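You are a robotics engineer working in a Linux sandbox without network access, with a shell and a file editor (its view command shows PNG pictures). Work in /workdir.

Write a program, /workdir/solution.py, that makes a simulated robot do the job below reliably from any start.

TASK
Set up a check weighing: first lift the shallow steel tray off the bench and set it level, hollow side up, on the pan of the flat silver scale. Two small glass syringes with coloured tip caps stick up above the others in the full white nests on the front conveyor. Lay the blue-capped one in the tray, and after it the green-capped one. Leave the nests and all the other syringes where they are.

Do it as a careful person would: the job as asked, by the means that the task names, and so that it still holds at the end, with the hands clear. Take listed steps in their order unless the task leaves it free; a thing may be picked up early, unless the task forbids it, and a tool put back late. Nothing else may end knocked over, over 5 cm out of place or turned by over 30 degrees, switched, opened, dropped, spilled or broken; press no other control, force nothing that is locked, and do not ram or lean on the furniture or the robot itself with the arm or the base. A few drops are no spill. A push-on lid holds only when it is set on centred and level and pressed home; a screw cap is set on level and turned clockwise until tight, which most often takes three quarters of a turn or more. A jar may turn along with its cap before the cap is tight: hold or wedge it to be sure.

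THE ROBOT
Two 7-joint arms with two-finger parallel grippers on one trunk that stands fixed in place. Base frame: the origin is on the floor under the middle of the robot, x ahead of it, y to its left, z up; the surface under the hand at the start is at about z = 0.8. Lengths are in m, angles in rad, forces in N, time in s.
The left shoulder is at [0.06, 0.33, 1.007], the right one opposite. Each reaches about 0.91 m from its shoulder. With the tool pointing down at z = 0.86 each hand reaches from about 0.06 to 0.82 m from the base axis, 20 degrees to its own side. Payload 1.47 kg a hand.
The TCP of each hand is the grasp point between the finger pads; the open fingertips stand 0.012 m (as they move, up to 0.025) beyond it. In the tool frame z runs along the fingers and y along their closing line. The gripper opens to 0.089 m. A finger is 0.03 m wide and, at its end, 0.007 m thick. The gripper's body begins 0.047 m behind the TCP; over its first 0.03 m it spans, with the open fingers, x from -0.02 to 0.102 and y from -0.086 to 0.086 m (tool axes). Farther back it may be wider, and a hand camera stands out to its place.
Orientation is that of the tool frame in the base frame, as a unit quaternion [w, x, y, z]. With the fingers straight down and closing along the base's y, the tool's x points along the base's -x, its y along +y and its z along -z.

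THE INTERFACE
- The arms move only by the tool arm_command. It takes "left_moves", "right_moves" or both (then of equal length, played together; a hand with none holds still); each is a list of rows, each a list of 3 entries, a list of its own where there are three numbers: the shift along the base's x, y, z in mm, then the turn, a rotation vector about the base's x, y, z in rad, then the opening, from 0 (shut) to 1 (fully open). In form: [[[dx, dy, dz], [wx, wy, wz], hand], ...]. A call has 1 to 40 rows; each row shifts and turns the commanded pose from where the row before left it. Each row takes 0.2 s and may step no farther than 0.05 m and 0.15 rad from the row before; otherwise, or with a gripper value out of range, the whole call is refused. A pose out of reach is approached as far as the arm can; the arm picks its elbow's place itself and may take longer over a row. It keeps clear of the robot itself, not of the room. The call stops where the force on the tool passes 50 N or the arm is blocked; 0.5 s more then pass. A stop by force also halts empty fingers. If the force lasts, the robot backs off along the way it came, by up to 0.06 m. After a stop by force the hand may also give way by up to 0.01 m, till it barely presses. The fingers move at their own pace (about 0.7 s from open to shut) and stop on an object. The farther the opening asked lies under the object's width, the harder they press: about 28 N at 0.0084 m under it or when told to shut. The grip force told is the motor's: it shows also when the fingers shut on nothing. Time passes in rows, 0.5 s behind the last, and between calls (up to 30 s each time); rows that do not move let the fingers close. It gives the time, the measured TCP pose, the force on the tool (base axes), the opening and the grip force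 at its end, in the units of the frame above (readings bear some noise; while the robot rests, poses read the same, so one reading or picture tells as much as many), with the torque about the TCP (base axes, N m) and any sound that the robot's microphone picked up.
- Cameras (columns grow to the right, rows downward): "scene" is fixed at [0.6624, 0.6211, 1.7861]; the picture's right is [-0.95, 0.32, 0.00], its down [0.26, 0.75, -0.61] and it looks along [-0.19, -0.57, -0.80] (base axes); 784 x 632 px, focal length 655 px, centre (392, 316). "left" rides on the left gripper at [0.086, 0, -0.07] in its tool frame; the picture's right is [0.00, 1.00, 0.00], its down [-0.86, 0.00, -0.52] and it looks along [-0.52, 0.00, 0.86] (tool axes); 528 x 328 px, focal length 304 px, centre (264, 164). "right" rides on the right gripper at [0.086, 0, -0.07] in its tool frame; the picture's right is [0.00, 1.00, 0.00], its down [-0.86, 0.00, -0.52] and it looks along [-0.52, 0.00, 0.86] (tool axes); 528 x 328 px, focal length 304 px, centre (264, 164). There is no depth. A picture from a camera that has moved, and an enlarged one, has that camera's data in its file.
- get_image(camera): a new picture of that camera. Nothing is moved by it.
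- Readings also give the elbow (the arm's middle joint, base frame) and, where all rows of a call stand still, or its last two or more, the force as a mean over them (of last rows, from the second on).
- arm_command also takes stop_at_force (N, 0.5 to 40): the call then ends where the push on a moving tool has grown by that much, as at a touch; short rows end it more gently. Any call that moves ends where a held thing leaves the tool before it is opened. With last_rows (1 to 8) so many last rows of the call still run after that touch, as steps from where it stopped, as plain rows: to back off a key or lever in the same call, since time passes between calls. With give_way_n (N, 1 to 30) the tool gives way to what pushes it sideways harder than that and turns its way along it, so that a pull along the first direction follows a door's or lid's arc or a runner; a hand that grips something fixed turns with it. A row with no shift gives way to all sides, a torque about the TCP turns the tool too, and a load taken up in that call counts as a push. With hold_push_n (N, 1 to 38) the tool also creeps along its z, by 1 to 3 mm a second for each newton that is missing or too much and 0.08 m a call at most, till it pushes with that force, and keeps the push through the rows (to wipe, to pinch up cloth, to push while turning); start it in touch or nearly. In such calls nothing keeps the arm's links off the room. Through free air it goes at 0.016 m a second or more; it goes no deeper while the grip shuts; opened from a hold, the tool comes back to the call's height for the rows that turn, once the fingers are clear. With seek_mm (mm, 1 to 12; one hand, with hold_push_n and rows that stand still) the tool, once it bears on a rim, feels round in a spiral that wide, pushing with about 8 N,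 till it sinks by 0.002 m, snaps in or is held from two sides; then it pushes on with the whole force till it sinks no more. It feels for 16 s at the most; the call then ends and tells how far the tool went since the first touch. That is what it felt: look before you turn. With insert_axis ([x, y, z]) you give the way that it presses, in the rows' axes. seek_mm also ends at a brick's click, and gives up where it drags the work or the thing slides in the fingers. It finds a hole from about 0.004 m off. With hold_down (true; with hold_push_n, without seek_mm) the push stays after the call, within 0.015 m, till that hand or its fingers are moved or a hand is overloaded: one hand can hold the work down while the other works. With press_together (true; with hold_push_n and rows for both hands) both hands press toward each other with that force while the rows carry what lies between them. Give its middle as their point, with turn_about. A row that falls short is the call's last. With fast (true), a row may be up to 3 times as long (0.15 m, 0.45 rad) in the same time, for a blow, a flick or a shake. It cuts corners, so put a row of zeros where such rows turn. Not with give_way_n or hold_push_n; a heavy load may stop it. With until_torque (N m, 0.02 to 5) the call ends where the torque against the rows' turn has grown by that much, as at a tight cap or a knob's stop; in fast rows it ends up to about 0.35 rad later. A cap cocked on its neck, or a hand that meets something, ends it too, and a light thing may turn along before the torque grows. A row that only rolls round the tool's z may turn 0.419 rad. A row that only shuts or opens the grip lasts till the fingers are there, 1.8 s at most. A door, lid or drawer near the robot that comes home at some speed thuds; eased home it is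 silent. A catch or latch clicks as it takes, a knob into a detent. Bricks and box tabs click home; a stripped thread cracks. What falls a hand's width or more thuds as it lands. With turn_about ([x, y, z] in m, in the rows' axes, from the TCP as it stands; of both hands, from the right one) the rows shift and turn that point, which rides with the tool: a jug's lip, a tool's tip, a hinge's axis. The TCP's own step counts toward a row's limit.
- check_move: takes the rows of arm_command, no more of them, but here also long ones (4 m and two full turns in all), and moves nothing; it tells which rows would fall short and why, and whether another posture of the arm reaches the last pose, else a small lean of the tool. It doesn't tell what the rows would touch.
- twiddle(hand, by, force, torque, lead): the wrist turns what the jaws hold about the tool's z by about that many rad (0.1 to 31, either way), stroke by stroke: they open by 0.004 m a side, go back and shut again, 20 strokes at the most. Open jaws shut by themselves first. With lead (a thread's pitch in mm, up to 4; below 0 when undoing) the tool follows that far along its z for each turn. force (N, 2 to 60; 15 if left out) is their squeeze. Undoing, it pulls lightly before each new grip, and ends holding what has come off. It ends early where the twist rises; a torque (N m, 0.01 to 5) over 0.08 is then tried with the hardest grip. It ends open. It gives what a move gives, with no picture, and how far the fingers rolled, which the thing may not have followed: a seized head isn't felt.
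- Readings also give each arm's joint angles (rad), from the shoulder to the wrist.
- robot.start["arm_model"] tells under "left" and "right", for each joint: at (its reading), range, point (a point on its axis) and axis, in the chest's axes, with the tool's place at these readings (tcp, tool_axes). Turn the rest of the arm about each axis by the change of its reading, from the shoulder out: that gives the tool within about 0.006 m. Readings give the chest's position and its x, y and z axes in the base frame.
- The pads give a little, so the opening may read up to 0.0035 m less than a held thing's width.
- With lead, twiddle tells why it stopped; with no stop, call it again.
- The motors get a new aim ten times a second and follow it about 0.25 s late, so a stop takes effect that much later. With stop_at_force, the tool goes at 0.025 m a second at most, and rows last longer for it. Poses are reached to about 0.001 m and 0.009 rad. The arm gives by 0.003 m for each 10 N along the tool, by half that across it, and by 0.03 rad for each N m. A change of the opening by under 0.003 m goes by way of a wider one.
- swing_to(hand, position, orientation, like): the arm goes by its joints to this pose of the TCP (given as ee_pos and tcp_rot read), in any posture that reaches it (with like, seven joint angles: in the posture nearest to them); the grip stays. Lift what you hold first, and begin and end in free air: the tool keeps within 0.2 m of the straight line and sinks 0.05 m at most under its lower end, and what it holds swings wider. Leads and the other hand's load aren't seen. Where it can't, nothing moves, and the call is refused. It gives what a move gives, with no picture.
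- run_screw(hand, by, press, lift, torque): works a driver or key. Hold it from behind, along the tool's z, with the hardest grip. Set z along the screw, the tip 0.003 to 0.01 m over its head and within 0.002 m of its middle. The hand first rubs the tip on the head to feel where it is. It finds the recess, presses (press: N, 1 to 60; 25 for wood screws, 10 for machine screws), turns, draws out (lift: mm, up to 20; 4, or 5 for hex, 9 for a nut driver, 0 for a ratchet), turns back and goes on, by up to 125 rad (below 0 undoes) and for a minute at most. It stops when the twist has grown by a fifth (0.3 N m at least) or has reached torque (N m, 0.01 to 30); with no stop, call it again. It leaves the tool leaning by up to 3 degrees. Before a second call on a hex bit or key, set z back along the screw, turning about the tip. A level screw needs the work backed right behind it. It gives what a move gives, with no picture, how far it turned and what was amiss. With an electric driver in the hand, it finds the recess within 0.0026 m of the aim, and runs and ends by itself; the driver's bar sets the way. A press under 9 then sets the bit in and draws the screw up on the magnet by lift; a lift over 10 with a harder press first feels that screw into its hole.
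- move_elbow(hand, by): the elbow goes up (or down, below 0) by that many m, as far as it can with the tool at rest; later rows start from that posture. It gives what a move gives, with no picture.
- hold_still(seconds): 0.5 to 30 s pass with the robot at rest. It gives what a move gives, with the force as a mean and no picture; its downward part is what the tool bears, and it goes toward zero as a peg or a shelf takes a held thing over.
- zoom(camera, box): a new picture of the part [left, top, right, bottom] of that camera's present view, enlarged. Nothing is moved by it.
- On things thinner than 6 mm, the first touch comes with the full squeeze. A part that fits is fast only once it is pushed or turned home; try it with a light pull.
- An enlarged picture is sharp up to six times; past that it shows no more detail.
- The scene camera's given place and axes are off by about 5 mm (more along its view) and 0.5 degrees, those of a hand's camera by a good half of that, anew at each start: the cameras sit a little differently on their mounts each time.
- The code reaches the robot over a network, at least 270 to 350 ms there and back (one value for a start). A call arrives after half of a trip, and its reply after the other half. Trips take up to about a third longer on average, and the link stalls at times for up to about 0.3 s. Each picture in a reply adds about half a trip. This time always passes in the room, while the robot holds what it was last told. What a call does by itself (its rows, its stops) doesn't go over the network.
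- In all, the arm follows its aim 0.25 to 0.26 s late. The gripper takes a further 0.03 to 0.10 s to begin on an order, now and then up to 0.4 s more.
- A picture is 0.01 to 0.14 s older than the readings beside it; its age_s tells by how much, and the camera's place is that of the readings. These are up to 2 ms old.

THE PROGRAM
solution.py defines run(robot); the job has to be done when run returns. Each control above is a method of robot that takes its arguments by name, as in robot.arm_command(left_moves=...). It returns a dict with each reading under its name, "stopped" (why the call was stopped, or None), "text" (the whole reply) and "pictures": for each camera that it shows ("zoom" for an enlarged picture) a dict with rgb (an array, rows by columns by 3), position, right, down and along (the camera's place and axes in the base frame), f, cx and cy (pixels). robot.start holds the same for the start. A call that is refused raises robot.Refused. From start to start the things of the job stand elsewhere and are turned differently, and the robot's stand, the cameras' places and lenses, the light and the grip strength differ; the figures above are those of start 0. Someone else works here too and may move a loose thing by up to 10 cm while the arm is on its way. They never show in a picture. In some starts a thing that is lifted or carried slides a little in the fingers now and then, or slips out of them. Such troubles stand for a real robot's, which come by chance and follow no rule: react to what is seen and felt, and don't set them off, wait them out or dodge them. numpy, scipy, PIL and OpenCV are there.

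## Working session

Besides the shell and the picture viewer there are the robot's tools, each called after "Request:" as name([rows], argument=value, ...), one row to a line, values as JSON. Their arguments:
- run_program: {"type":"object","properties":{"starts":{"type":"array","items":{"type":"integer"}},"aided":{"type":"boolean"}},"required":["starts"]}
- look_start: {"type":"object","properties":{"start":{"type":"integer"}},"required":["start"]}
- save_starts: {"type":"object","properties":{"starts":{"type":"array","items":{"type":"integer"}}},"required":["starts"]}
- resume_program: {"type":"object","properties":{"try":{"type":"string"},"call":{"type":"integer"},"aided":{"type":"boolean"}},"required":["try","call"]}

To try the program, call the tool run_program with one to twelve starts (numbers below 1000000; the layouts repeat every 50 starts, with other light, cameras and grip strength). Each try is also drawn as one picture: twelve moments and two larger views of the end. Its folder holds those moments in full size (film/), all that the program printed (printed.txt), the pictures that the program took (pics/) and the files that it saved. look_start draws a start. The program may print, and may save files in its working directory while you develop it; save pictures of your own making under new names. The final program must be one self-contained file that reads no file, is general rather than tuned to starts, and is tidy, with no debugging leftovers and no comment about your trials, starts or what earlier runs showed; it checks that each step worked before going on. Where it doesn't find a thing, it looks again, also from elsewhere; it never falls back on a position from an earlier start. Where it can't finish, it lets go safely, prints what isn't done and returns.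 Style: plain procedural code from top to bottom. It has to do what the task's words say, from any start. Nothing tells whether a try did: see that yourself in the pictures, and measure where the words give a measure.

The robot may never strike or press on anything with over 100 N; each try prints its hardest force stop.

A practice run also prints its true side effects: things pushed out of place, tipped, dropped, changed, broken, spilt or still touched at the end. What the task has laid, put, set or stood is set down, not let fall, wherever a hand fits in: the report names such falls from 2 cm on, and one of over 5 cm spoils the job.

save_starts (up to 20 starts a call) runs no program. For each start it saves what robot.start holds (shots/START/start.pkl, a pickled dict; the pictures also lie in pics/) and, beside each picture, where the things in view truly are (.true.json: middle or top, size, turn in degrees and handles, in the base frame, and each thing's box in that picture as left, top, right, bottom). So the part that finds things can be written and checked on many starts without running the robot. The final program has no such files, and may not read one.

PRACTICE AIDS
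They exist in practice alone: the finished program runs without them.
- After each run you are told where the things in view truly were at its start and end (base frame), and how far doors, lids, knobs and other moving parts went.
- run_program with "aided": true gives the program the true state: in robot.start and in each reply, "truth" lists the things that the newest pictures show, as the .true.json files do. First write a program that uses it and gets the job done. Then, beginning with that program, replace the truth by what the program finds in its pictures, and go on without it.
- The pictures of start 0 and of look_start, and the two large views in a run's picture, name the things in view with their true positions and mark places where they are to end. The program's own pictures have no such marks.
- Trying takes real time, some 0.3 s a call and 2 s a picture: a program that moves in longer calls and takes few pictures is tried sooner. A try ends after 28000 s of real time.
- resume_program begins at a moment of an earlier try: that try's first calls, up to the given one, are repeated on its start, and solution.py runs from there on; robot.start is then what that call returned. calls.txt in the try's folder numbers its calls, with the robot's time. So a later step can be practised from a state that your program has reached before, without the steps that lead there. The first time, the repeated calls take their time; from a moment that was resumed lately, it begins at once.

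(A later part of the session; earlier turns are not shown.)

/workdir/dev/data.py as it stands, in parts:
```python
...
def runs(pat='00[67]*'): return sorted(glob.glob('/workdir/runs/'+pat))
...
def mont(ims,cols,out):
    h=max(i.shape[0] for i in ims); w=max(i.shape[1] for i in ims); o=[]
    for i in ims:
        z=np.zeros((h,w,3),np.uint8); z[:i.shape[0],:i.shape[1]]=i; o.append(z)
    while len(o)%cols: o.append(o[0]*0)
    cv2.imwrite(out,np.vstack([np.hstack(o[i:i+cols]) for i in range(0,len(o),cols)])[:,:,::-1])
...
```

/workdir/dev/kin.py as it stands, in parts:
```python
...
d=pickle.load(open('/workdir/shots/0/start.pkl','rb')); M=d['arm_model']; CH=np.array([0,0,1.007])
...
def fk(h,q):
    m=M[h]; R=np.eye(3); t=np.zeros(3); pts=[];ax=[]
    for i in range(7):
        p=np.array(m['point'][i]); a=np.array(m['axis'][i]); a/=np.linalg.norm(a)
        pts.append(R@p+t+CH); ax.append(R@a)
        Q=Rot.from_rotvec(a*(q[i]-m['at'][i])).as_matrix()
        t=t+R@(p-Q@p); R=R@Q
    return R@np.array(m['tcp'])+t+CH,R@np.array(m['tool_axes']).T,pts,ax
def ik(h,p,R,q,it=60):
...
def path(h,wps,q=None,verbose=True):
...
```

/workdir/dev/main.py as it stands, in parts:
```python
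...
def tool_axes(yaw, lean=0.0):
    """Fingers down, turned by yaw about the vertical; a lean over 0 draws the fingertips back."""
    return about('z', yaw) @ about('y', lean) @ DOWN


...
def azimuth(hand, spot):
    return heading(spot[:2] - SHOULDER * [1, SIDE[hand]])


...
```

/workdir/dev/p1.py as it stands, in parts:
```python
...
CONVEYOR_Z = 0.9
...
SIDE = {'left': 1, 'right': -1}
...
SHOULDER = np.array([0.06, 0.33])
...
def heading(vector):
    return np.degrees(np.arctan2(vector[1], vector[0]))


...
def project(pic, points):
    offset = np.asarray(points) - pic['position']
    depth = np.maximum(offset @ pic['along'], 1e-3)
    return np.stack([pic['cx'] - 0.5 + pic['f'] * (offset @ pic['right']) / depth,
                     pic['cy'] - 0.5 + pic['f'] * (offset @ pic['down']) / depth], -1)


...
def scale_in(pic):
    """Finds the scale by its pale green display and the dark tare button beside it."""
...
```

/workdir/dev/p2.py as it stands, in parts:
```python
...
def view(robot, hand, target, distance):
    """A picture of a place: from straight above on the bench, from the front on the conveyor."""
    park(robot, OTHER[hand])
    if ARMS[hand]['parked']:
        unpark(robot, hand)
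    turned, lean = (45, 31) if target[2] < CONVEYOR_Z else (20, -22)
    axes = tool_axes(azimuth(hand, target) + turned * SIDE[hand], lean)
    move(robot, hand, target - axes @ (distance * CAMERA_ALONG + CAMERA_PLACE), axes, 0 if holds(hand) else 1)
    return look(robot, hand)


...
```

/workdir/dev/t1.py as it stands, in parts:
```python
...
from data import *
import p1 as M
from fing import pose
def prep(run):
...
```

View /workdir/runs/008_start0/film.png

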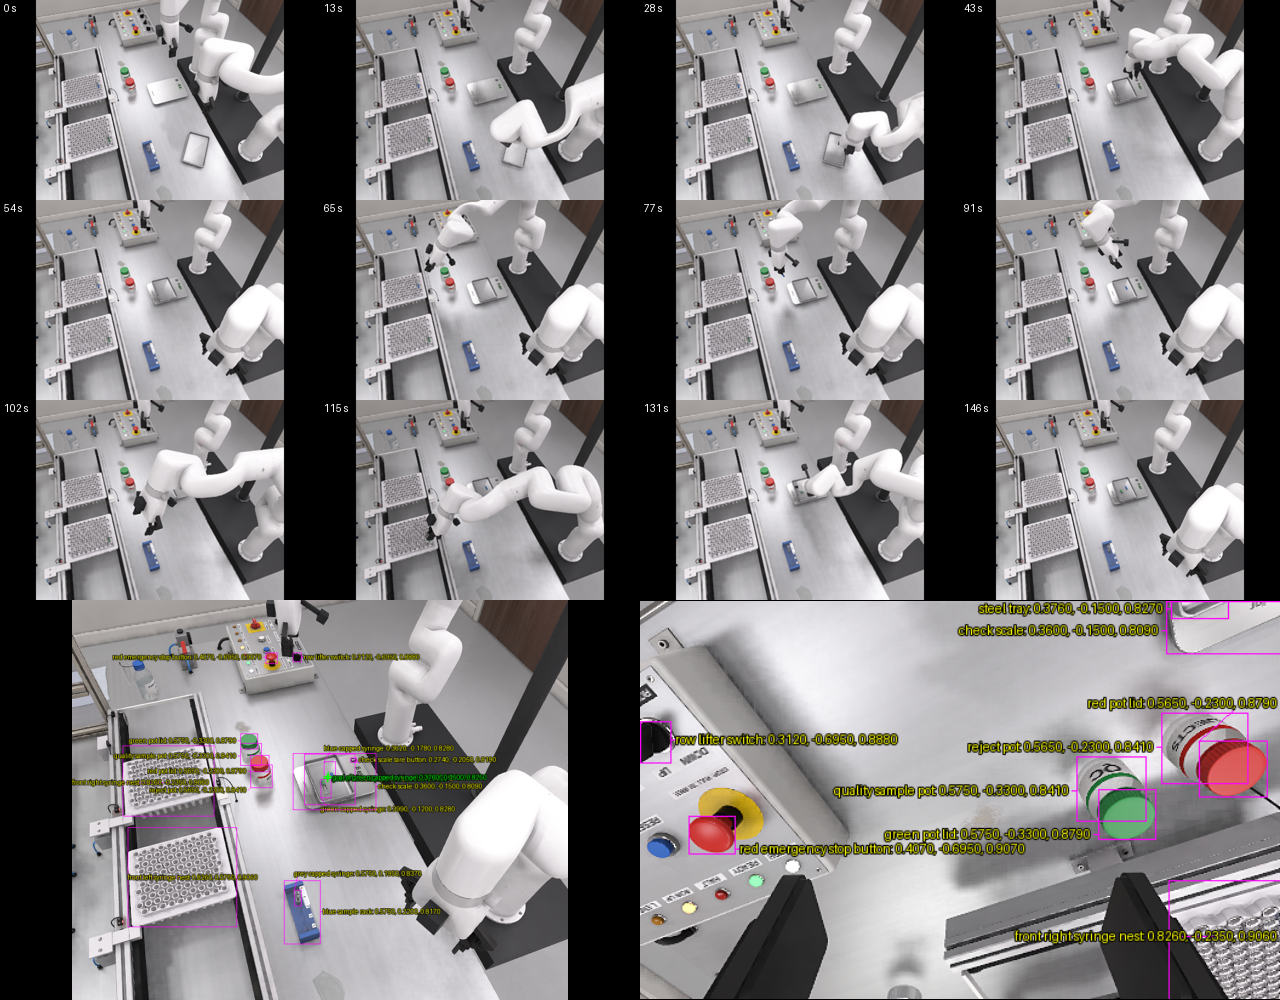

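```bash
cd /workdir; cat > /tmp/v.py <<'E'
import sys; sys.path.insert(0,'/workdir/dev')
from kin import *
import main as M
print(np.round(M_:=np.array(d['arm_model']['left']['range']),2).tolist())
for t in ((0.378,-0.15),(0.428,-0.2),(0.53,0.0),(0.6,0.1),(0.39,0.17),(0.27,0.34),(0.27,0.0),(0.45,-0.28)):
    t=np.array([*t,0.818]); o=[]
    for turned in (45,70,90,110,130):
        axes=M.tool_axes(M.azimuth('left',t)+turned,31); p=t-axes@(0.3*M.CAMERA_ALONG+M.CAMERA_PLACE)
        q=path('left',[(p,axes)],np.array([0.4,0,-0.1,1.7,-0.1,1.3,-2.7]),False); q,e=ik('left',p,axes,q)
        o.append('%d: j4 %.1f el %.2f e%.3f'%(turned,q[3],fk('left',q)[2][3][2],e))
    print(t[:2],' | '.join(o))
E
python3 /tmp/v.py
```

```text
[[-3.05, 3.05], [-2.02, 2.06], [-3.05, 3.05], [-0.05, 3.16], [-3.05, 3.05], [-1.66, 3.11], [-3.05, 3.05]]
[ 0.378 -0.15 ] 45: j4 0.5 el 1.14 e0.027 | 70: j4 0.9 el 1.20 e0.000 | 90: j4 1.4 el 1.25 e0.000 | 110: j4 1.7 el 1.28 e0.000 | 130: j4 1.9 el 1.30 e0.000
[ 0.428 -0.2  ] 45: j4 0.3 el 1.09 e0.082 | 70: j4 0.2 el 1.09 e0.032 | 90: j4 0.8 el 1.18 e0.000 | 110: j4 1.4 el 1.24 e0.000 | 130: j4 1.7 el 1.27 e0.000
[0.53 0.  ] 45: j4 0.3 el 1.10 e0.027 | 70: j4 1.0 el 1.20 e0.000 | 90: j4 1.4 el 1.25 e0.000 | 110: j4 1.7 el 1.28 e0.000 | 130: j4 2.0 el 1.30 e0.000
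[0.6 0.1] 45: j4 0.5 el 1.12 e0.037 | 70: j4 0.8 el 1.18 e0.000 | 90: j4 1.3 el 1.24 e0.000 | 110: j4 1.6 el 1.27 e0.000 | 130: j4 1.9 el 1.29 e0.000
[0.39 0.17] 45: j4 1.8 el 1.29 e0.000 | 70: j4 2.0 el 1.30 e0.000 | 90: j4 2.2 el 1.30 e0.000 | 110: j4 2.4 el 1.29 e0.000 | 130: j4 2.6 el 1.27 e0.000
[0.27 0.34] 45: j4 2.3 el 1.29 e0.000 | 70: j4 2.4 el 1.27 e0.000 | 90: j4 2.6 el 1.24 e0.000 | 110: j4 2.7 el 1.19 e0.000 | 130: j4 2.8 el 1.13 e0.000
[0.27 0.  ] 45: j4 1.7 el 1.29 e0.000 | 70: j4 1.9 el 1.30 e0.000 | 90: j4 2.1 el 1.30 e0.000 | 110: j4 2.3 el 1.30 e0.000 | 130: j4 2.5 el 1.28 e0.000
[ 0.45 -0.28] 45: j4 0.6 el 1.12 e0.140 | 70: j4 0.2 el 1.08 e0.092 | 90: j4 0.5 el 1.11 e0.048 | 110: j4 0.6 el 1.13 e0.000 | 130: j4 1.2 el 1.22 e0.000
```

```bash
cd /workdir; python3 - <<'E'
s=open('dev/main.py').read()
s=s.replace("""    turned, lean = (45, 31) if target[2] < CONVEYOR_Z else (20, -22)
""","""    reach = np.linalg.norm(target[:2] - SHOULDER * [1, SIDE[hand]])
    turned, lean = (np.interp(reach, (0.37, 0.65), (45, 125)), 31) if target[2] < CONVEYOR_Z else (20, -22)
""")
open('dev/main.py','w').write(s)
E
rm dev/p2.py; sed -i 's/import p1 as M/import main as M/' dev/t1.py; rm dev/p1.py
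cat > dev/rep.py <<'E'
import sys,glob,re,collections
for r in sorted(glob.glob('/workdir/runs/'+sys.argv[1])):
    L=open(r+'/log.txt').read().split('\n'); c=collections.Counter(); odd=[]
    for l in L:
        if 'REFUSED' in l or 'out of reach' in l or 'left the tool' in l or 'blocked' in l or ('stopped' in l and 'set_down' not in l) or 'short' in l:
            odd.append(re.sub(r' F \[.*? el ',' el ',l)[:210])
    last=[l for l in L if ' | ' in l][-1]
    print(r.split('/')[-1],len(L),L[-2][:60],'|',re.sub(r'.*?steel','',last))
    for o in odd[:int(sys.argv[2]) if len(sys.argv)>2 else 6]: print('     ',o)
E
cat dev/main.py dev/spy.py > solution.py
```

```text
(no output)
```

Request:
run_program(starts=[1,4,14,15,28,32], aided=true)

```text
start 1: the program ran to its end; ended at 185 s after 104 calls; force stops 0; side effects: steel tray was dropped, not set down; steel tray doesn't lie flat; steel tray was let fall 70 cm into its place; picture: runs/009_start1/film.png
truly, at the start (base frame, m): steel tray middle [0.462, 0.136, 0.809], turned 105.0 degrees; check scale pan top [0.378, -0.15, 0.818], turned -90.0 degrees; blue capped syringe middle [0.741, -0.209, 0.948], turned -90.0 degrees; green capped syringe middle [0.741, 0.134, 0.948], turned -90.0 degrees; front left syringe nest middle [0.826, 0.074, 0.906], turned -90.0 degrees; front right syringe nest middle [0.826, -0.235, 0.906], turned -90.0 degrees; grey capped syringe middle [0.575, 0.195, 0.837], turned -90.0 degrees; blue sample rack middle [0.575, 0.22, 0.817], turned -90.0 degrees; red pot lid middle [0.565, -0.23, 0.879], turned -90.0 degrees; check scale middle [0.36, -0.15, 0.809], turned -90.0 degrees; check scale tare button middle [0.274, -0.205, 0.819], slid to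 -0.0 (shut 0.0, open 0.002); syringe middle [0.733, 0.152, 0.884], turned -90.0 degrees; syringe middle [0.733, 0.117, 0.884], turned -90.0 degrees; syringe middle [0.743, 0.135, 0.884], turned -90.0 degrees; syringe middle [0.733, 0.083, 0.884], turned -90.0 degrees; syringe middle [0.753, 0.152, 0.884], turned -90.0 degrees
truly, at the end (base frame, m): steel tray middle [0.148, -0.262, 0.036], turned -118.0 degrees; check scale pan top [0.378, -0.15, 0.818], turned -90.0 degrees; blue capped syringe middle [0.741, -0.209, 0.948], turned -90.0 degrees; green capped syringe middle [0.741, 0.134, 0.948], turned -90.0 degrees; front left syringe nest middle [0.826, 0.074, 0.906], turned -90.0 degrees; front right syringe nest middle [0.826, -0.235, 0.906], turned -90.0 degrees; green pot lid middle [0.575, -0.33, 0.879], turned -90.0 degrees; red emergency stop button middle [0.407, -0.695, 0.907], slid to 0.0 (shut 0.0, open 0.007); green start button middle [0.53, 0.618, 0.86], slid to -0.0 (shut 0.0, open 0.004); quality sample pot middle [0.575, -0.33, 0.841], turned -90.0 degrees; red pot lid middle [0.565, -0.23, 0.879], turned -90.0 degrees; row lifter switch middle [0.312, -0.695, 0.888], turned to 45.0 degrees (shut -45.0, open 45.0); leak tester lid middle [0.576, 0.69, 0.914], turned to -0.0 degrees (shut 0.0, open 105.0); pre-inked stamp middle [0.435, 0.67, 0.833], turned -84.0 degrees; reject pot middle [0.565, -0.23, 0.841], turned -90.0 degrees; check scale tare button middle [0.274, -0.205, 0.819], slid to -0.0 (shut 0.0, open 0.002)
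truly, parts that move: check scale tare button slides from 0 (shut) to 2 (open) mm: -0 at the start, -0 to -0 on the way, -0 at the end; green start button slides from 0 (shut) to 4 (open) mm: -0 at the start, -0 to -0 on the way, -0 at the end; leak tester lid turns from 0 (shut) to 105 (open) degrees: -0 at the start, -0 to -0 on the way, -0 at the end; red emergency stop button slides from 0 (shut) to 7 (open) mm: 0 at the start, 0 to 0 on the way, 0 at the end; row lifter switch turns from -45 (shut) to 45 (open) degrees: 45 at the start, 45 to 45 on the way, 45 at the end
Not done: the tray is not on the pan, and the syringes are not laid in it.

start 4: the program ran to its end; ended at 165 s after 90 calls; force stops 0; side effects: steel tray was dropped, not set down; steel tray doesn't lie flat; steel tray was let fall 72 cm into its place; picture: runs/009_start4/film.png
truly, at the start (base frame, m): steel tray middle [0.39, 0.232, 0.809], turned -61.0 degrees; check scale pan top [0.378, -0.15, 0.818], turned -90.0 degrees; blue capped syringe middle [0.741, -0.209, 0.948], turned -90.0 degrees; green capped syringe middle [0.741, 0.134, 0.948], turned -90.0 degrees; front left syringe nest middle [0.826, 0.075, 0.906], turned -90.0 degrees; front right syringe nest middle [0.826, -0.235, 0.906], turned -90.0 degrees; check scale middle [0.36, -0.15, 0.809], turned -90.0 degrees; check scale tare button middle [0.274, -0.205, 0.819], slid to -0.0 (shut 0.0, open 0.002); red pot lid middle [0.565, -0.23, 0.879], turned -90.0 degrees; reject pot middle [0.565, -0.23, 0.841], turned -90.0 degrees; green pot lid middle [0.575, -0.33, 0.879], turned -90.0 degrees; quality sample pot middle [0.575, -0.33, 0.841], turned -90.0 degrees; grey capped syringe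 middle [0.575, 0.195, 0.837], turned -90.0 degrees; syringe middle [0.733, -0.158, 0.884], turned -90.0 degrees; syringe middle [0.733, -0.192, 0.884], turned -90.0 degrees; syringe middle [0.733, -0.226, 0.884], turned -90.0 degrees
truly, at the end (base frame, m): steel tray middle [0.163, -0.197, 0.049], turned 77.0 degrees; check scale pan top [0.378, -0.15, 0.818], turned -90.0 degrees; blue capped syringe middle [0.741, -0.209, 0.948], turned -90.0 degrees; green capped syringe middle [0.741, 0.134, 0.948], turned -90.0 degrees; front left syringe nest middle [0.826, 0.075, 0.906], turned -90.0 degrees; front right syringe nest middle [0.826, -0.235, 0.906], turned -90.0 degrees; green pot lid middle [0.575, -0.33, 0.879], turned -90.0 degrees; red emergency stop button middle [0.407, -0.695, 0.907], slid to 0.0 (shut 0.0, open 0.007); quality sample pot middle [0.575, -0.33, 0.841], turned -90.0 degrees; red pot lid middle [0.565, -0.23, 0.879], turned -90.0 degrees; row lifter switch middle [0.312, -0.695, 0.888], turned to 45.0 degrees (shut -45.0, open 45.0); reject pot middle [0.565, -0.23, 0.841], turned -90.0 degrees; check scale tare button middle [0.274, -0.205, 0.819], slid to -0.0 (shut 0.0, open 0.002); grey capped syringe middle [0.575, 0.195, 0.837], turned -90.0 degrees; blue sample rack middle [0.575, 0.22, 0.817], turned -90.0 degrees; check scale middle [0.36, -0.15, 0.809], turned -90.0 degrees
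truly, parts that move: check scale tare button slides from 0 (shut) to 2 (open) mm: -0 at the start, -0 to -0 on the way, -0 at the end; red emergency stop button slides from 0 (shut) to 7 (open) mm: 0 at the start, 0 to 0 on the way, 0 at the end; row lifter switch turns from -45 (shut) to 45 (open) degrees: 45 at the start, 45 to 45 on the way, 45 at the end; blue reset button slides from 0 (shut) to 4 (open) mm: -0 at the start, -0 to -0 on the way, -0 at the end
Not done: the tray is not on the pan, and the syringes are not laid in it.

start 14: the program ran to its end; ended at 143 s after 92 calls; force stops 0; side effects: none; picture: runs/009_start14/film.png
truly, at the start (base frame, m): steel tray middle [0.352, 0.039, 0.809], turned 21.0 degrees; check scale pan top [0.428, -0.15, 0.818], turned -90.0 degrees; blue capped syringe middle [0.791, -0.209, 0.948], turned -90.0 degrees; green capped syringe middle [0.791, 0.134, 0.948], turned -90.0 degrees; front left syringe nest middle [0.876, 0.074, 0.906], turned -90.0 degrees; front right syringe nest middle [0.876, -0.235, 0.906], turned -90.0 degrees; check scale tare button middle [0.324, -0.205, 0.819], slid to -0.0 (shut 0.0, open 0.002); check scale middle [0.41, -0.15, 0.809], turned -90.0 degrees; red pot lid middle [0.615, -0.23, 0.879], turned -90.0 degrees; grey capped syringe middle [0.625, 0.195, 0.837], turned -90.0 degrees; reject pot middle [0.615, -0.23, 0.841], turned -90.0 degrees; green pot lid middle [0.625, -0.33, 0.879], turned -90.0 degrees; blue sample rack middle [0.625, 0.22, 0.817], turned -90.0 degrees
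truly, at the end (base frame, m): steel tray middle [0.436, -0.149, 0.827], turned 90.0 degrees; check scale pan top [0.428, -0.15, 0.818], turned -90.0 degrees; blue capped syringe middle [0.417, -0.178, 0.828], turned -178.0 degrees; green capped syringe middle [0.454, -0.125, 0.828], turned -1.0 degrees; front left syringe nest middle [0.876, 0.074, 0.906], turned -90.0 degrees; front right syringe nest middle [0.876, -0.235, 0.906], turned -90.0 degrees; green pot lid middle [0.625, -0.33, 0.879], turned -90.0 degrees; red emergency stop button middle [0.457, -0.695, 0.907], slid to 0.0 (shut 0.0, open 0.007); row lifter switch middle [0.362, -0.695, 0.888], turned to 45.0 degrees (shut -45.0, open 45.0); red pot lid middle [0.615, -0.23, 0.879], turned -90.0 degrees; quality sample pot middle [0.625, -0.33, 0.841], turned -90.0 degrees; check scale tare button middle [0.324, -0.205, 0.819], slid to -0.0 (shut 0.0, open 0.002); reject pot middle [0.615, -0.23, 0.841], turned -90.0 degrees; check scale middle [0.41, -0.15, 0.809], turned -90.0 degrees; nest stops switch middle [0.362, -0.785, 0.888], turned to -45.0 degrees (shut -45.0, open 45.0); blue reset button middle [0.455, -0.785, 0.885], slid to -0.0 (shut 0.0, open 0.004)
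truly, parts that move: check scale tare button slides from 0 (shut) to 2 (open) mm: -0 at the start, -0 to -0 on the way, -0 at the end; red emergency stop button slides from 0 (shut) to 7 (open) mm: 0 at the start, 0 to 0 on the way, 0 at the end; row lifter switch turns from -45 (shut) to 45 (open) degrees: 45 at the start, 45 to 45 on the way, 45 at the end; nest stops switch turns from -45 (shut) to 45 (open) degrees: -45 at the start, -45 to -45 on the way, -45 at the end; blue reset button slides from 0 (shut) to 4 (open) mm: -0 at the start, -0 to -0 on the way, -0 at the end
Done: the tray is on the pan with both syringes in it.

start 15: the program ran to its end; ended at 143 s after 80 calls; force stops 0; side effects: steel tray was dropped, not set down; picture: runs/009_start15/film.png
truly, at the start (base frame, m): steel tray middle [0.272, 0.341, 0.809], turned -95.0 degrees; check scale pan top [0.378, -0.15, 0.818], turned -90.0 degrees; blue capped syringe middle [0.741, -0.209, 0.948], turned -90.0 degrees; green capped syringe middle [0.741, 0.134, 0.948], turned -90.0 degrees; front left syringe nest middle [0.826, 0.074, 0.906], turned -90.0 degrees; front right syringe nest middle [0.826, -0.235, 0.906], turned -90.0 degrees; check scale middle [0.36, -0.15, 0.809], turned -90.0 degrees; red pot lid middle [0.565, -0.23, 0.879], turned -90.0 degrees; check scale tare button middle [0.274, -0.205, 0.819], slid to -0.0 (shut 0.0, open 0.002); reject pot middle [0.565, -0.23, 0.841], turned -90.0 degrees; grey capped syringe middle [0.575, 0.195, 0.837], turned -90.0 degrees; green pot lid middle [0.575, -0.33, 0.879], turned -90.0 degrees; blue sample rack middle [0.575, 0.22, 0.817], turned -90.0 degrees; quality sample pot middle [0.575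, -0.33, 0.841], turned -90.0 degrees; syringe middle [0.733, -0.158, 0.884], turned -90.0 degrees; syringe middle [0.733, -0.192, 0.884], turned -90.0 degrees
truly, at the end (base frame, m): steel tray middle [0.142, -0.272, 0.009], turned 24.0 degrees; check scale pan top [0.378, -0.15, 0.818], turned -90.0 degrees; blue capped syringe middle [0.741, -0.209, 0.948], turned -90.0 degrees; green capped syringe middle [0.741, 0.134, 0.948], turned -90.0 degrees; front left syringe nest middle [0.826, 0.074, 0.906], turned -90.0 degrees; front right syringe nest middle [0.826, -0.235, 0.906], turned -90.0 degrees; green pot lid middle [0.575, -0.33, 0.879], turned -90.0 degrees; red emergency stop button middle [0.407, -0.695, 0.907], slid to 0.0 (shut 0.0, open 0.007); quality sample pot middle [0.575, -0.33, 0.841], turned -90.0 degrees; red pot lid middle [0.565, -0.23, 0.879], turned -90.0 degrees; row lifter switch middle [0.312, -0.695, 0.888], turned to 45.0 degrees (shut -45.0, open 45.0); reject pot middle [0.565, -0.23, 0.841], turned -90.0 degrees; check scale tare button middle [0.274, -0.205, 0.819], slid to -0.0 (shut 0.0, open 0.002); grey capped syringe middle [0.575, 0.195, 0.837], turned -90.0 degrees; blue sample rack middle [0.575, 0.22, 0.817], turned -90.0 degrees; check scale middle [0.36, -0.15, 0.809], turned -90.0 degrees
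truly, parts that move: check scale tare button slides from 0 (shut) to 2 (open) mm: -0 at the start, -0 to -0 on the way, -0 at the end; red emergency stop button slides from 0 (shut) to 7 (open) mm: 0 at the start, 0 to 0 on the way, 0 at the end; row lifter switch turns from -45 (shut) to 45 (open) degrees: 45 at the start, 45 to 45 on the way, 45 at the end; blue reset button slides from 0 (shut) to 4 (open) mm: -0 at the start, -0 to -0 on the way, -0 at the end
Not done: the tray is not on the pan, and the syringes are not laid in it.

start 28: the program ran to its end; ended at 146 s after 84 calls; force stops 0; side effects: none; picture: runs/009_start28/film.png
truly, at the start (base frame, m): steel tray middle [0.477, 0.237, 0.809], turned -31.0 degrees; check scale pan top [0.428, -0.1, 0.818], turned -90.0 degrees; blue capped syringe middle [0.791, -0.159, 0.948], turned -90.0 degrees; green capped syringe middle [0.791, 0.184, 0.948], turned -90.0 degrees; front left syringe nest middle [0.876, 0.124, 0.906], turned -90.0 degrees; front right syringe nest middle [0.876, -0.185, 0.906], turned -90.0 degrees; check scale tare button middle [0.324, -0.155, 0.819], slid to -0.0 (shut 0.0, open 0.002); check scale middle [0.41, -0.1, 0.809], turned -90.0 degrees; red pot lid middle [0.615, -0.18, 0.879], turned -90.0 degrees; grey capped syringe middle [0.625, 0.245, 0.837], turned -90.0 degrees; blue sample rack middle [0.625, 0.27, 0.817], turned -90.0 degrees; green pot lid middle [0.625, -0.28, 0.879], turned -90.0 degrees; reject pot middle [0.615, -0.18, 0.841], turned -90.0 degrees; quality sample pot middle [0.625, -0.28, 0.841], turned -90.0 degrees
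truly, at the end (base frame, m): steel tray middle [0.429, -0.1, 0.827], turned -90.0 degrees; check scale pan top [0.428, -0.1, 0.818], turned -90.0 degrees; blue capped syringe middle [0.411, -0.127, 0.828], turned -178.0 degrees; green capped syringe middle [0.449, -0.073, 0.828], turned -1.0 degrees; front left syringe nest middle [0.876, 0.124, 0.906], turned -90.0 degrees; front right syringe nest middle [0.876, -0.185, 0.906], turned -90.0 degrees; red emergency stop button middle [0.457, -0.645, 0.907], slid to 0.0 (shut 0.0, open 0.007); row lifter switch middle [0.362, -0.645, 0.888], turned to 45.0 degrees (shut -45.0, open 45.0); green pot lid middle [0.625, -0.28, 0.879], turned -90.0 degrees; nest stops switch middle [0.362, -0.735, 0.888], turned to -45.0 degrees (shut -45.0, open 45.0); blue reset button middle [0.455, -0.735, 0.885], slid to -0.0 (shut 0.0, open 0.004); quality sample pot middle [0.625, -0.28, 0.841], turned -90.0 degrees; grey capped syringe middle [0.625, 0.245, 0.837], turned -90.0 degrees; red pot lid middle [0.615, -0.18, 0.879], turned -90.0 degrees; blue sample rack middle [0.625, 0.27, 0.817], turned -90.0 degrees; check scale tare button middle [0.324, -0.155, 0.819], slid to -0.0 (shut 0.0, open 0.002)
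truly, parts that move: check scale tare button slides from 0 (shut) to 2 (open) mm: -0 at the start, -0 to -0 on the way, -0 at the end; red emergency stop button slides from 0 (shut) to 7 (open) mm: 0 at the start, 0 to 0 on the way, 0 at the end; row lifter switch turns from -45 (shut) to 45 (open) degrees: 45 at the start, 45 to 45 on the way, 45 at the end; nest stops switch turns from -45 (shut) to 45 (open) degrees: -45 at the start, -45 to -45 on the way, -45 at the end; blue reset button slides from 0 (shut) to 4 (open) mm: -0 at the start, -0 to -0 on the way, -0 at the end
Done: the tray is on the pan with both syringes in it.

start 32: the program ran to its end; ended at 137 s after 84 calls; force stops 0; side effects: none; picture: runs/009_start32/film.png
truly, at the start (base frame, m): steel tray middle [0.522, 0.014, 0.809], turned 95.0 degrees; check scale pan top [0.428, -0.2, 0.818], turned -90.0 degrees; blue capped syringe middle [0.791, -0.259, 0.948], turned -90.0 degrees; green capped syringe middle [0.791, 0.084, 0.948], turned -90.0 degrees; front left syringe nest middle [0.876, 0.025, 0.906], turned -90.0 degrees; front right syringe nest middle [0.876, -0.285, 0.906], turned -90.0 degrees; check scale tare button middle [0.324, -0.255, 0.819], slid to -0.0 (shut 0.0, open 0.002); check scale middle [0.41, -0.2, 0.809], turned -90.0 degrees; grey capped syringe middle [0.625, 0.145, 0.837], turned -90.0 degrees; red pot lid middle [0.615, -0.28, 0.879], turned -90.0 degrees; blue sample rack middle [0.625, 0.17, 0.817], turned -90.0 degrees; reject pot middle [0.615, -0.28, 0.841], turned -90.0 degrees; green pot lid middle [0.625, -0.38, 0.879], turned -90.0 degrees
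truly, at the end (base frame, m): steel tray middle [0.431, -0.2, 0.827], turned 91.0 degrees; check scale pan top [0.428, -0.2, 0.818], turned -90.0 degrees; blue capped syringe middle [0.416, -0.23, 0.828], turned -179.0 degrees; green capped syringe middle [0.454, -0.171, 0.828], turned -1.0 degrees; front left syringe nest middle [0.876, 0.025, 0.906], turned -90.0 degrees; front right syringe nest middle [0.876, -0.285, 0.906], turned -90.0 degrees; green pot lid middle [0.625, -0.38, 0.879], turned -90.0 degrees; green start button middle [0.58, 0.568, 0.86], slid to -0.0 (shut 0.0, open 0.004); red pot lid middle [0.615, -0.28, 0.879], turned -90.0 degrees; check scale tare button middle [0.324, -0.255, 0.819], slid to -0.0 (shut 0.0, open 0.002); pre-inked stamp middle [0.485, 0.62, 0.833], turned -84.0 degrees; quality sample pot middle [0.625, -0.38, 0.841], turned -90.0 degrees; leak tester lid middle [0.626, 0.64, 0.914], turned to -0.0 degrees (shut 0.0, open 105.0); check scale middle [0.41, -0.2, 0.809], turned -90.0 degrees; red emergency stop button middle [0.457, -0.745, 0.907], slid to 0.0 (shut 0.0, open 0.007); batch record pad middle [0.36, 0.65, 0.804], turned -87.0 degrees
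truly, parts that move: check scale tare button slides from 0 (shut) to 2 (open) mm: -0 at the start, -0 to -0 on the way, -0 at the end; green start button slides from 0 (shut) to 4 (open) mm: -0 at the start, -0 to -0 on the way, -0 at the end; leak tester lid turns from 0 (shut) to 105 (open) degrees: -0 at the start, -0 to -0 on the way, -0 at the end; red emergency stop button slides from 0 (shut) to 7 (open) mm: 0 at the start, 0 to 0 on the way, 0 at the end
Done: the tray is on the pan with both syringes in it.
```

```bash
cd /workdir; python3 dev/rep.py '009*'
```

```text
009_start1 106 Not done: the tray is not on the pan, and the syringes are n |  [0.148, -0.262, 0.036] -118.0 18 | blue  [0.741, -0.209, 0.948] -90.0 0 | green [0.741, 0.134, 0.948] -90.0 0
009_start14 94 Done: the tray is on the pan with both syringes in it. |  [0.436, -0.149, 0.827] 90.0 0 | blue  [0.417, -0.178, 0.828] -178.0 86 | green [0.454, -0.125, 0.828] -1.0 86
009_start15 82 Not done: the tray is not on the pan, and the syringes are n |  [0.142, -0.272, 0.009] 24.0 0 | blue  [0.741, -0.209, 0.948] -90.0 0 | green [0.741, 0.134, 0.948] -90.0 0
009_start28 86 Done: the tray is on the pan with both syringes in it. |  [0.429, -0.1, 0.827] -90.0 0 | blue  [0.411, -0.127, 0.828] -178.0 86 | green [0.449, -0.073, 0.828] -1.0 86
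009_start32 86 Done: the tray is on the pan with both syringes in it. |  [0.431, -0.2, 0.827] 91.0 0 | blue  [0.416, -0.23, 0.828] -179.0 86 | green [0.454, -0.171, 0.828] -1.0 86
009_start4 92 Not done: the tray is not on the pan, and the syringes are n |  [0.163, -0.196, 0.049] 77.0 25 | blue  [0.741, -0.209, 0.948] -90.0 0 | green [0.741, 0.134, 0.948] -90.0 0
```

```bash
cd /workdir; for s in 1 4 15; do echo == $s; sed 's/ | blue.*//; s/get_image left/img/; s/ q \[.*el/ el/; s/arm_c l//; s/<set_tray:[0-9]*//' runs/009_start$s/log.txt | awk '/steel \[.*, 0\.0[0-9]*\]/{print; exit} {print}' | tail -n 24 | cut -c1-125; done
```

```text
== 1
  #45 82.9s  grip_tray:499 [0.3256, -0.1507, 0.8793] F [0.3, -0.9, -0.4] w 0.0355 0.1 el 1.26
  #46 img grip_tray:497 steel [0.349, -0.155, 0.827] 89.0 0
  #47 85.3s  move_by:349<grip_tray:510 [0.3251, -0.1498, 0.9597] F [0.4, -0.1, 0.9] w 0.0355 0.1 el 1.27
  #48 87.9s  view:409<find_tray:443 [0.4022, -0.1269, 1.0163] F [-0.2, -0.4, 1.7] w 0.0885 0.0 el 1.27
  #49 img view:410<find_tray:443 steel [0.349, -0.155, 0.827] 89.0 0
  #50 89.9s  view:409<find_tray:450 [0.3748, -0.1344, 1.0148] F [-0.3, -0.2, 0.6] w 0.0885 0.1 el 1.27
  #51 img view:410<find_tray:450 steel [0.349, -0.155, 0.827] 89.0 0
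  #52 img find_tray:455 steel [0.349, -0.155, 0.827] 89.0 0
  #53 94.3s  grip_tray:495 [0.2943, -0.1559, 0.9588] F [0.8, -0.1, 0.3] w 0.0352 0.0 el 1.28
  #54 img grip_tray:497 steel [0.349, -0.155, 0.827] 89.0 0
  #55 98.9s  grip_tray:499 [0.2952, -0.1563, 0.8786] F [0.1, -0.1, -0.5] w 0.0352 0.0 el 1.26
  #56 img grip_tray:497 steel [0.349, -0.155, 0.827] 89.0 0
  #57 101.7s  grip_tray:499 [0.2952, -0.157, 0.8481] F [-0.6, 0.9, 0.0] w 0.0352 0.1 el 1.26
  #58 img grip_tray:503 steel [0.349, -0.155, 0.827] 89.0 0
  #59 103.7s  move_by:349<grip_tray:504 [0.2954, -0.1571, 0.8486] F [0.4, -0.2, -0.5] w 0.0029 25.0 el 1.26
  #60 105.4s  carry_tray:525 [0.2952, -0.1567, 0.8737] F [-0.6, 0.6, -0.7] w 0.0029 25.5 el 1.26
  #61 108.0s  carry_tray:525 [0.1177, -0.1559, 0.8746] F [0.4, 0.5, -2.3] w 0.0029 24.9 el 1.29
  #62 111.6s  move:331<carry_tray:525 [0.1242, -0.1541, 0.8724] F [9.1, 3.4, -1.2] w 0.0161 27.7 el 1.29
  #63 116.6s  carry_tray:525 [0.2146, -0.1584, 0.8744] F [0.4, -0.2, -1.9] w 0.0031 25.5 el 1.26
  #64 120.8s  move_by:349<set_down:358 [0.2143, -0.159, 0.8324] F [0.7, 0.2, -1.8] w 0.003 25.4 el 1.24 stopped in row 17 (le
  #65 122.0s  move_by:349<set_down:361 [0.214, -0.1588, 0.8336] F [0.4, 0.0, -0.2] w 0.0221 0.0 el 1.24 heard: thud
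  #66 124.1s  move_by:349<set_down:362 [0.2142, -0.1593, 0.9128] F [-0.5, -1.0, 0.3] w 0.0221 0.0 el 1.25
  #67 127.7s  view:409<find_tray:443 [0.1989, -0.1585, 1.0158] F [-0.4, -0.4, -0.1] w 0.0889 0.0 el 1.26
  #68 img view:410<find_tray:443 steel [0.148, -0.262, 0.036] -118.0 18
== 4
  #27 49.8s  carry_tray:525 [0.3302, 0.1289, 0.8741] F [-0.2, -0.8, -1.5] w 0.0026 24.9 el 1.30
  #28 53.7s  carry_tray:525 [0.3246, -0.1519, 0.8749] F [-1.0, 0.4, -1.8] w 0.0026 25.2 el 1.26
  #29 56.7s  move_by:349<set_down:358 [0.3242, -0.152, 0.8499] F [0.2, 0.6, -0.4] w 0.0026 25.6 el 1.26 stopped in row 11 (le
  #30 58.1s  move_by:349<set_down:361 [0.3242, -0.152, 0.8498] F [-0.9, -0.2, 0.6] w 0.0219 0.0 el 1.26
  #31 60.2s  move_by:349<set_down:362 [0.3253, -0.1512, 0.9304] F [0.0, -0.2, 0.1] w 0.0219 0.0 el 1.28
  #32 62.9s  view:409<find_tray:443 [0.4029, -0.1248, 1.0153] F [-0.1, -0.1, 0.3] w 0.0888 0.1 el 1.27
  #33 img view:410<find_tray:443 steel [0.378, -0.152, 0.827] -90.0 0
  #34 img find_tray:455 steel [0.378, -0.152, 0.827] -90.0 0
  #35 67.0s  grip_tray:495 [0.3263, -0.1519, 0.9586] F [0.7, 0.2, 0.3] w 0.0357 0.2 el 1.27
  #36 img grip_tray:497 steel [0.378, -0.152, 0.827] -90.0 0
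  #37 71.8s  grip_tray:499 [0.3245, -0.152, 0.8782] F [0.1, 0.7, -0.2] w 0.0357 0.1 el 1.26
  #38 img grip_tray:497 steel [0.378, -0.152, 0.827] -90.0 0
  #39 74.6s  grip_tray:499 [0.3247, -0.1517, 0.8483] F [0.2, 0.3, -0.6] w 0.0357 0.0 el 1.25
  #40 img grip_tray:503 steel [0.378, -0.152, 0.827] -90.0 0
  #41 76.7s  move_by:349<grip_tray:504 [0.3248, -0.152, 0.8488] F [0.3, -0.9, -0.3] w 0.0031 25.3 el 1.26
  #42 78.2s  carry_tray:525 [0.3248, -0.1519, 0.8732] F [0.8, -0.1, -2.4] w 0.0031 25.5 el 1.26
  #43 81.3s  carry_tray:525 [0.1178, -0.1523, 0.8732] F [0.8, 0.7, -1.2] w 0.0031 25.7 el 1.29
  #44 84.8s  move:331<carry_tray:525 [0.1254, -0.1488, 0.8718] F [9.9, 5.6, -0.7] w 0.0135 28.0 el 1.29
  #45 89.8s  carry_tray:525 [0.2159, -0.1621, 0.8752] F [0.1, 0.5, -1.7] w 0.0032 25.5 el 1.26
  #46 94.1s  move_by:349<set_down:358 [0.2155, -0.163, 0.8322] F [-0.3, 1.2, -0.3] w 0.0028 25.4 el 1.25 stopped in row 17 (l
  #47 95.4s  move_by:349<set_down:361 [0.2156, -0.1627, 0.8331] F [-0.2, -0.2, -0.1] w 0.0222 0.0 el 1.25
  #48 97.5s  move_by:349<set_down:362 [0.2157, -0.1624, 0.913] F [-0.4, 0.2, 0.7] w 0.0222 0.0 el 1.27
  #49 101.2s  view:409<find_tray:443 [0.2004, -0.1616, 1.0155] F [-0.3, 0.0, 0.4] w 0.0886 0.0 el 1.27
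  #50 img view:410<find_tray:443 steel [0.163, -0.196, 0.049] 77.0 25
== 15
  #17 29.6s  carry_tray:525 [0.3244, 0.3438, 0.8751] F [0.4, -0.1, -1.5] w 0.0037 18.7 el 1.12
  #18 36.0s  carry_tray:525 [0.325, -0.1502, 0.8734] F [-0.1, -0.6, -0.9] w 0.0037 18.3 el 1.26
  #19 38.9s  move_by:349<set_down:358 [0.3249, -0.1507, 0.8487] F [-0.6, 0.3, 1.4] w 0.0029 18.6 el 1.25 stopped in row 10 (l
  #20 40.6s  move_by:349<set_down:361 [0.3238, -0.1505, 0.8496] F [-0.5, -0.3, 0.3] w 0.0219 0.0 el 1.25
  #21 42.6s  move_by:349<set_down:362 [0.3239, -0.1508, 0.9292] F [0.2, 0.0, 0.6] w 0.0219 0.2 el 1.27
  #22 45.2s  view:409<find_tray:443 [0.4036, -0.1231, 1.0154] F [-0.1, -0.1, -0.1] w 0.0889 0.1 el 1.27
  #23 img view:410<find_tray:443 steel [0.378, -0.15, 0.827] -90.0 0
  #24 img find_tray:455 steel [0.378, -0.15, 0.827] -90.0 0
  #25 49.3s  grip_tray:495 [0.3241, -0.1518, 0.9594] F [0.9, 0.6, 1.1] w 0.0359 0.0 el 1.27
  #26 img grip_tray:497 steel [0.378, -0.15, 0.827] -90.0 0
  #27 53.9s  grip_tray:499 [0.324, -0.1508, 0.8782] F [-0.7, -0.2, -0.4] w 0.0359 0.0 el 1.26
  #28 img grip_tray:497 steel [0.378, -0.15, 0.827] -90.0 0
  #29 56.8s  grip_tray:499 [0.3229, -0.1507, 0.8482] F [0.0, 0.1, -0.4] w 0.0359 0.1 el 1.25
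  #30 img grip_tray:503 steel [0.378, -0.15, 0.827] -90.0 0
  #31 58.8s  move_by:349<grip_tray:504 [0.3228, -0.1507, 0.8482] F [0.0, -0.5, 1.1] w 0.003 18.2 el 1.25
  #32 60.3s  carry_tray:525 [0.3238, -0.1507, 0.8726] F [-0.5, -0.4, -0.6] w 0.003 18.2 el 1.26
  #33 63.3s  carry_tray:525 [0.1163, -0.1498, 0.8754] F [-0.5, 0.6, -1.5] w 0.003 18.8 el 1.29
  #34 66.8s  move:331<carry_tray:525 [0.1221, -0.1478, 0.8726] F [5.1, 5.1, -1.2] w 0.0142 21.1 el 1.29
  #35 71.6s  carry_tray:525 [0.2172, -0.1611, 0.8737] F [0.0, -0.4, -1.9] w 0.0032 18.2 el 1.26
  #36 75.7s  move_by:349<set_down:358 [0.2163, -0.1615, 0.8334] F [0.3, 0.9, -1.7] w 0.0032 18.1 el 1.25 stopped in row 16 (l
  #37 77.1s  move_by:349<set_down:361 [0.2165, -0.1614, 0.8336] F [-0.1, -0.3, 0.6] w 0.0219 0.0 el 1.25
  #38 79.2s  move_by:349<set_down:362 [0.2165, -0.1601, 0.9135] F [0.3, 0.0, -0.1] w 0.0219 0.1 el 1.27
  #39 82.8s  view:409<find_tray:443 [0.2022, -0.1618, 1.014] F [-0.1, 0.2, 0.2] w 0.0889 0.1 el 1.27
  #40 img view:410<find_tray:443 steel [0.142, -0.272, 0.009] 24.0 0
```

```bash
cd /workdir; cat > dev/t7.py <<'E'
from t1 import *
ims=[]
for r in runs(sys.argv[1]):
    L=prep(r); o=[]
    for e in L:
        t=e['truth'].get('check scale')
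        if e['cam']=='scene' or e['zoom'] or e['pic']['along'][2]>-0.85 or e['read'][e['cam']+'_grip_width']<0.08: continue
        s=M.scale_in(e['pic'])
        if s:
            d=(s['middle']-t['centre'])[:2]*1000 if t else np.array([999,999]); o.append('%d:%.0f,%.0f,%.0f'%(e['n'],*d,M.heading(s['axes'][:,0])))
            if np.linalg.norm(d)>20:
                im=e['pic']['rgb'].copy(); cv2.circle(im,tuple(M.project(e['pic'],s['button']).astype(int)),12,(255,0,0),1); ims.append(im)
        elif t and np.linalg.norm((e['pic']['position']-t['centre'])[:2])<0.1: o.append('%d:None'%e['n'])
    print(r[-7:],' '.join(o))
if ims: mont(ims[:3],3,'/tmp/a.png')
E
python3 dev/t7.py '009*'
```

```text
Traceback (most recent call last):
  File "/workdir/dev/t7.py", line 4, in <module>
    L=prep(r); o=[]
  File "/workdir/dev/t1.py", line 9, in prep
    d=M.camera_shift([e['pic']['rgb'] for e in E],304,(264,164))
  File "/workdir/dev/main.py", line 106, in camera_shift
    grey = np.max([image.astype(np.float32).mean(2) for image in images], 0)
ValueError: zero-size array to reduction operation maximum which has no identity
```

View /tmp/a.png

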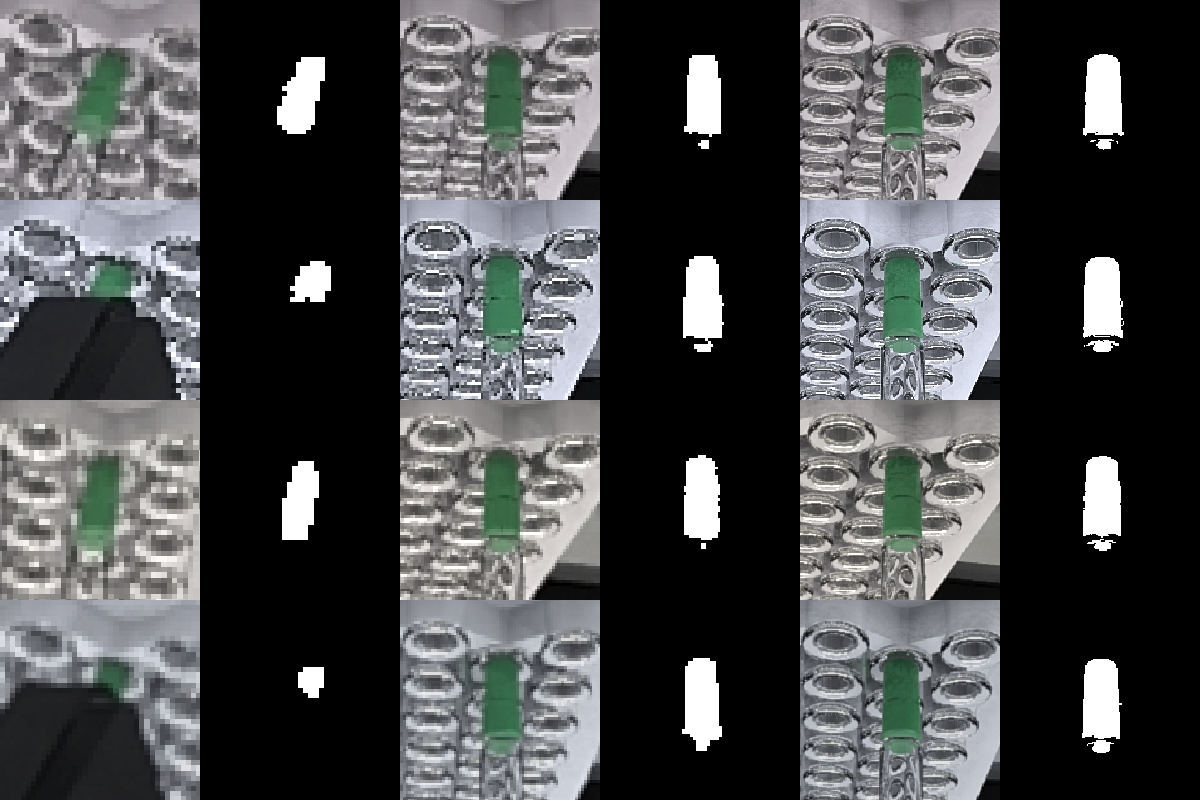

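```bash
cd /workdir; sed -i "s/        d=M.camera_shift/        if not E: continue\n        d=M.camera_shift/" dev/t1.py; rm /tmp/a.png; python3 dev/t7.py '009*'
```

```text
_start1 3:-1,-1,-1 41:-173,-8,-175 42:-173,-9,-175 49:-1,-1,0 51:-2,-0,1 52:-2,-0,1 68:-1,-1,-1 72:-2,1,1 76:-1,-1,-1 78:-1,0,0 80:-1,0,0 82:-1,-0,0 84:-2,0,1 86:-1,-0,0 88:-1,-0,0 90:-1,0,1 98:-1,-0,-1 100:-1,-0,0 102:-1,1,1
start14 3:-1,-1,-1 23:-1,-1,0 24:-2,1,1 49:-1,1,1 51:0,-1,-1 84:None 86:None 88:-173,-12,-172 90:-1,-2,-1
start15 3:-1,-1,0 23:-172,-12,-172 24:-172,-12,-172 40:-1,-1,0 44:None 48:-1,-2,-1 50:-1,-2,-1 52:-2,-0,1 54:-1,0,0 56:-1,-1,0 58:-1,-1,-1 60:-1,-1,0 62:-1,-0,0 72:-1,-1,-1 74:-1,-1,-1 76:-1,-1,0 78:-1,0,1
start28 3:0,0,0 5:999,999,0 23:1,-0,-1 24:0,0,0 49:0,1,1 51:0,0,0 76:-172,-3,-178 78:None 80:-0,1,1 82:-0,1,1
start32 3:2,0,1 23:2,-0,0 24:1,0,1 49:-0,2,1 51:-0,2,1 76:None 78:None 80:2,-0,0 82:None
_start4 3:-1,-3,-1 33:-172,-14,-172 34:-172,-14,-172 50:-1,-2,-1 52:-2,-1,0 56:None 60:-2,-2,0 62:-2,-3,-1 64:-3,-3,-1 66:-2,-0,1 68:-2,-1,0 70:-2,-2,1 72:-1,-2,-1 80:-2,-2,0 82:-2,-1,1 84:-2,-1,0 86:-2,-2,-1 88:-2,-2,0
```

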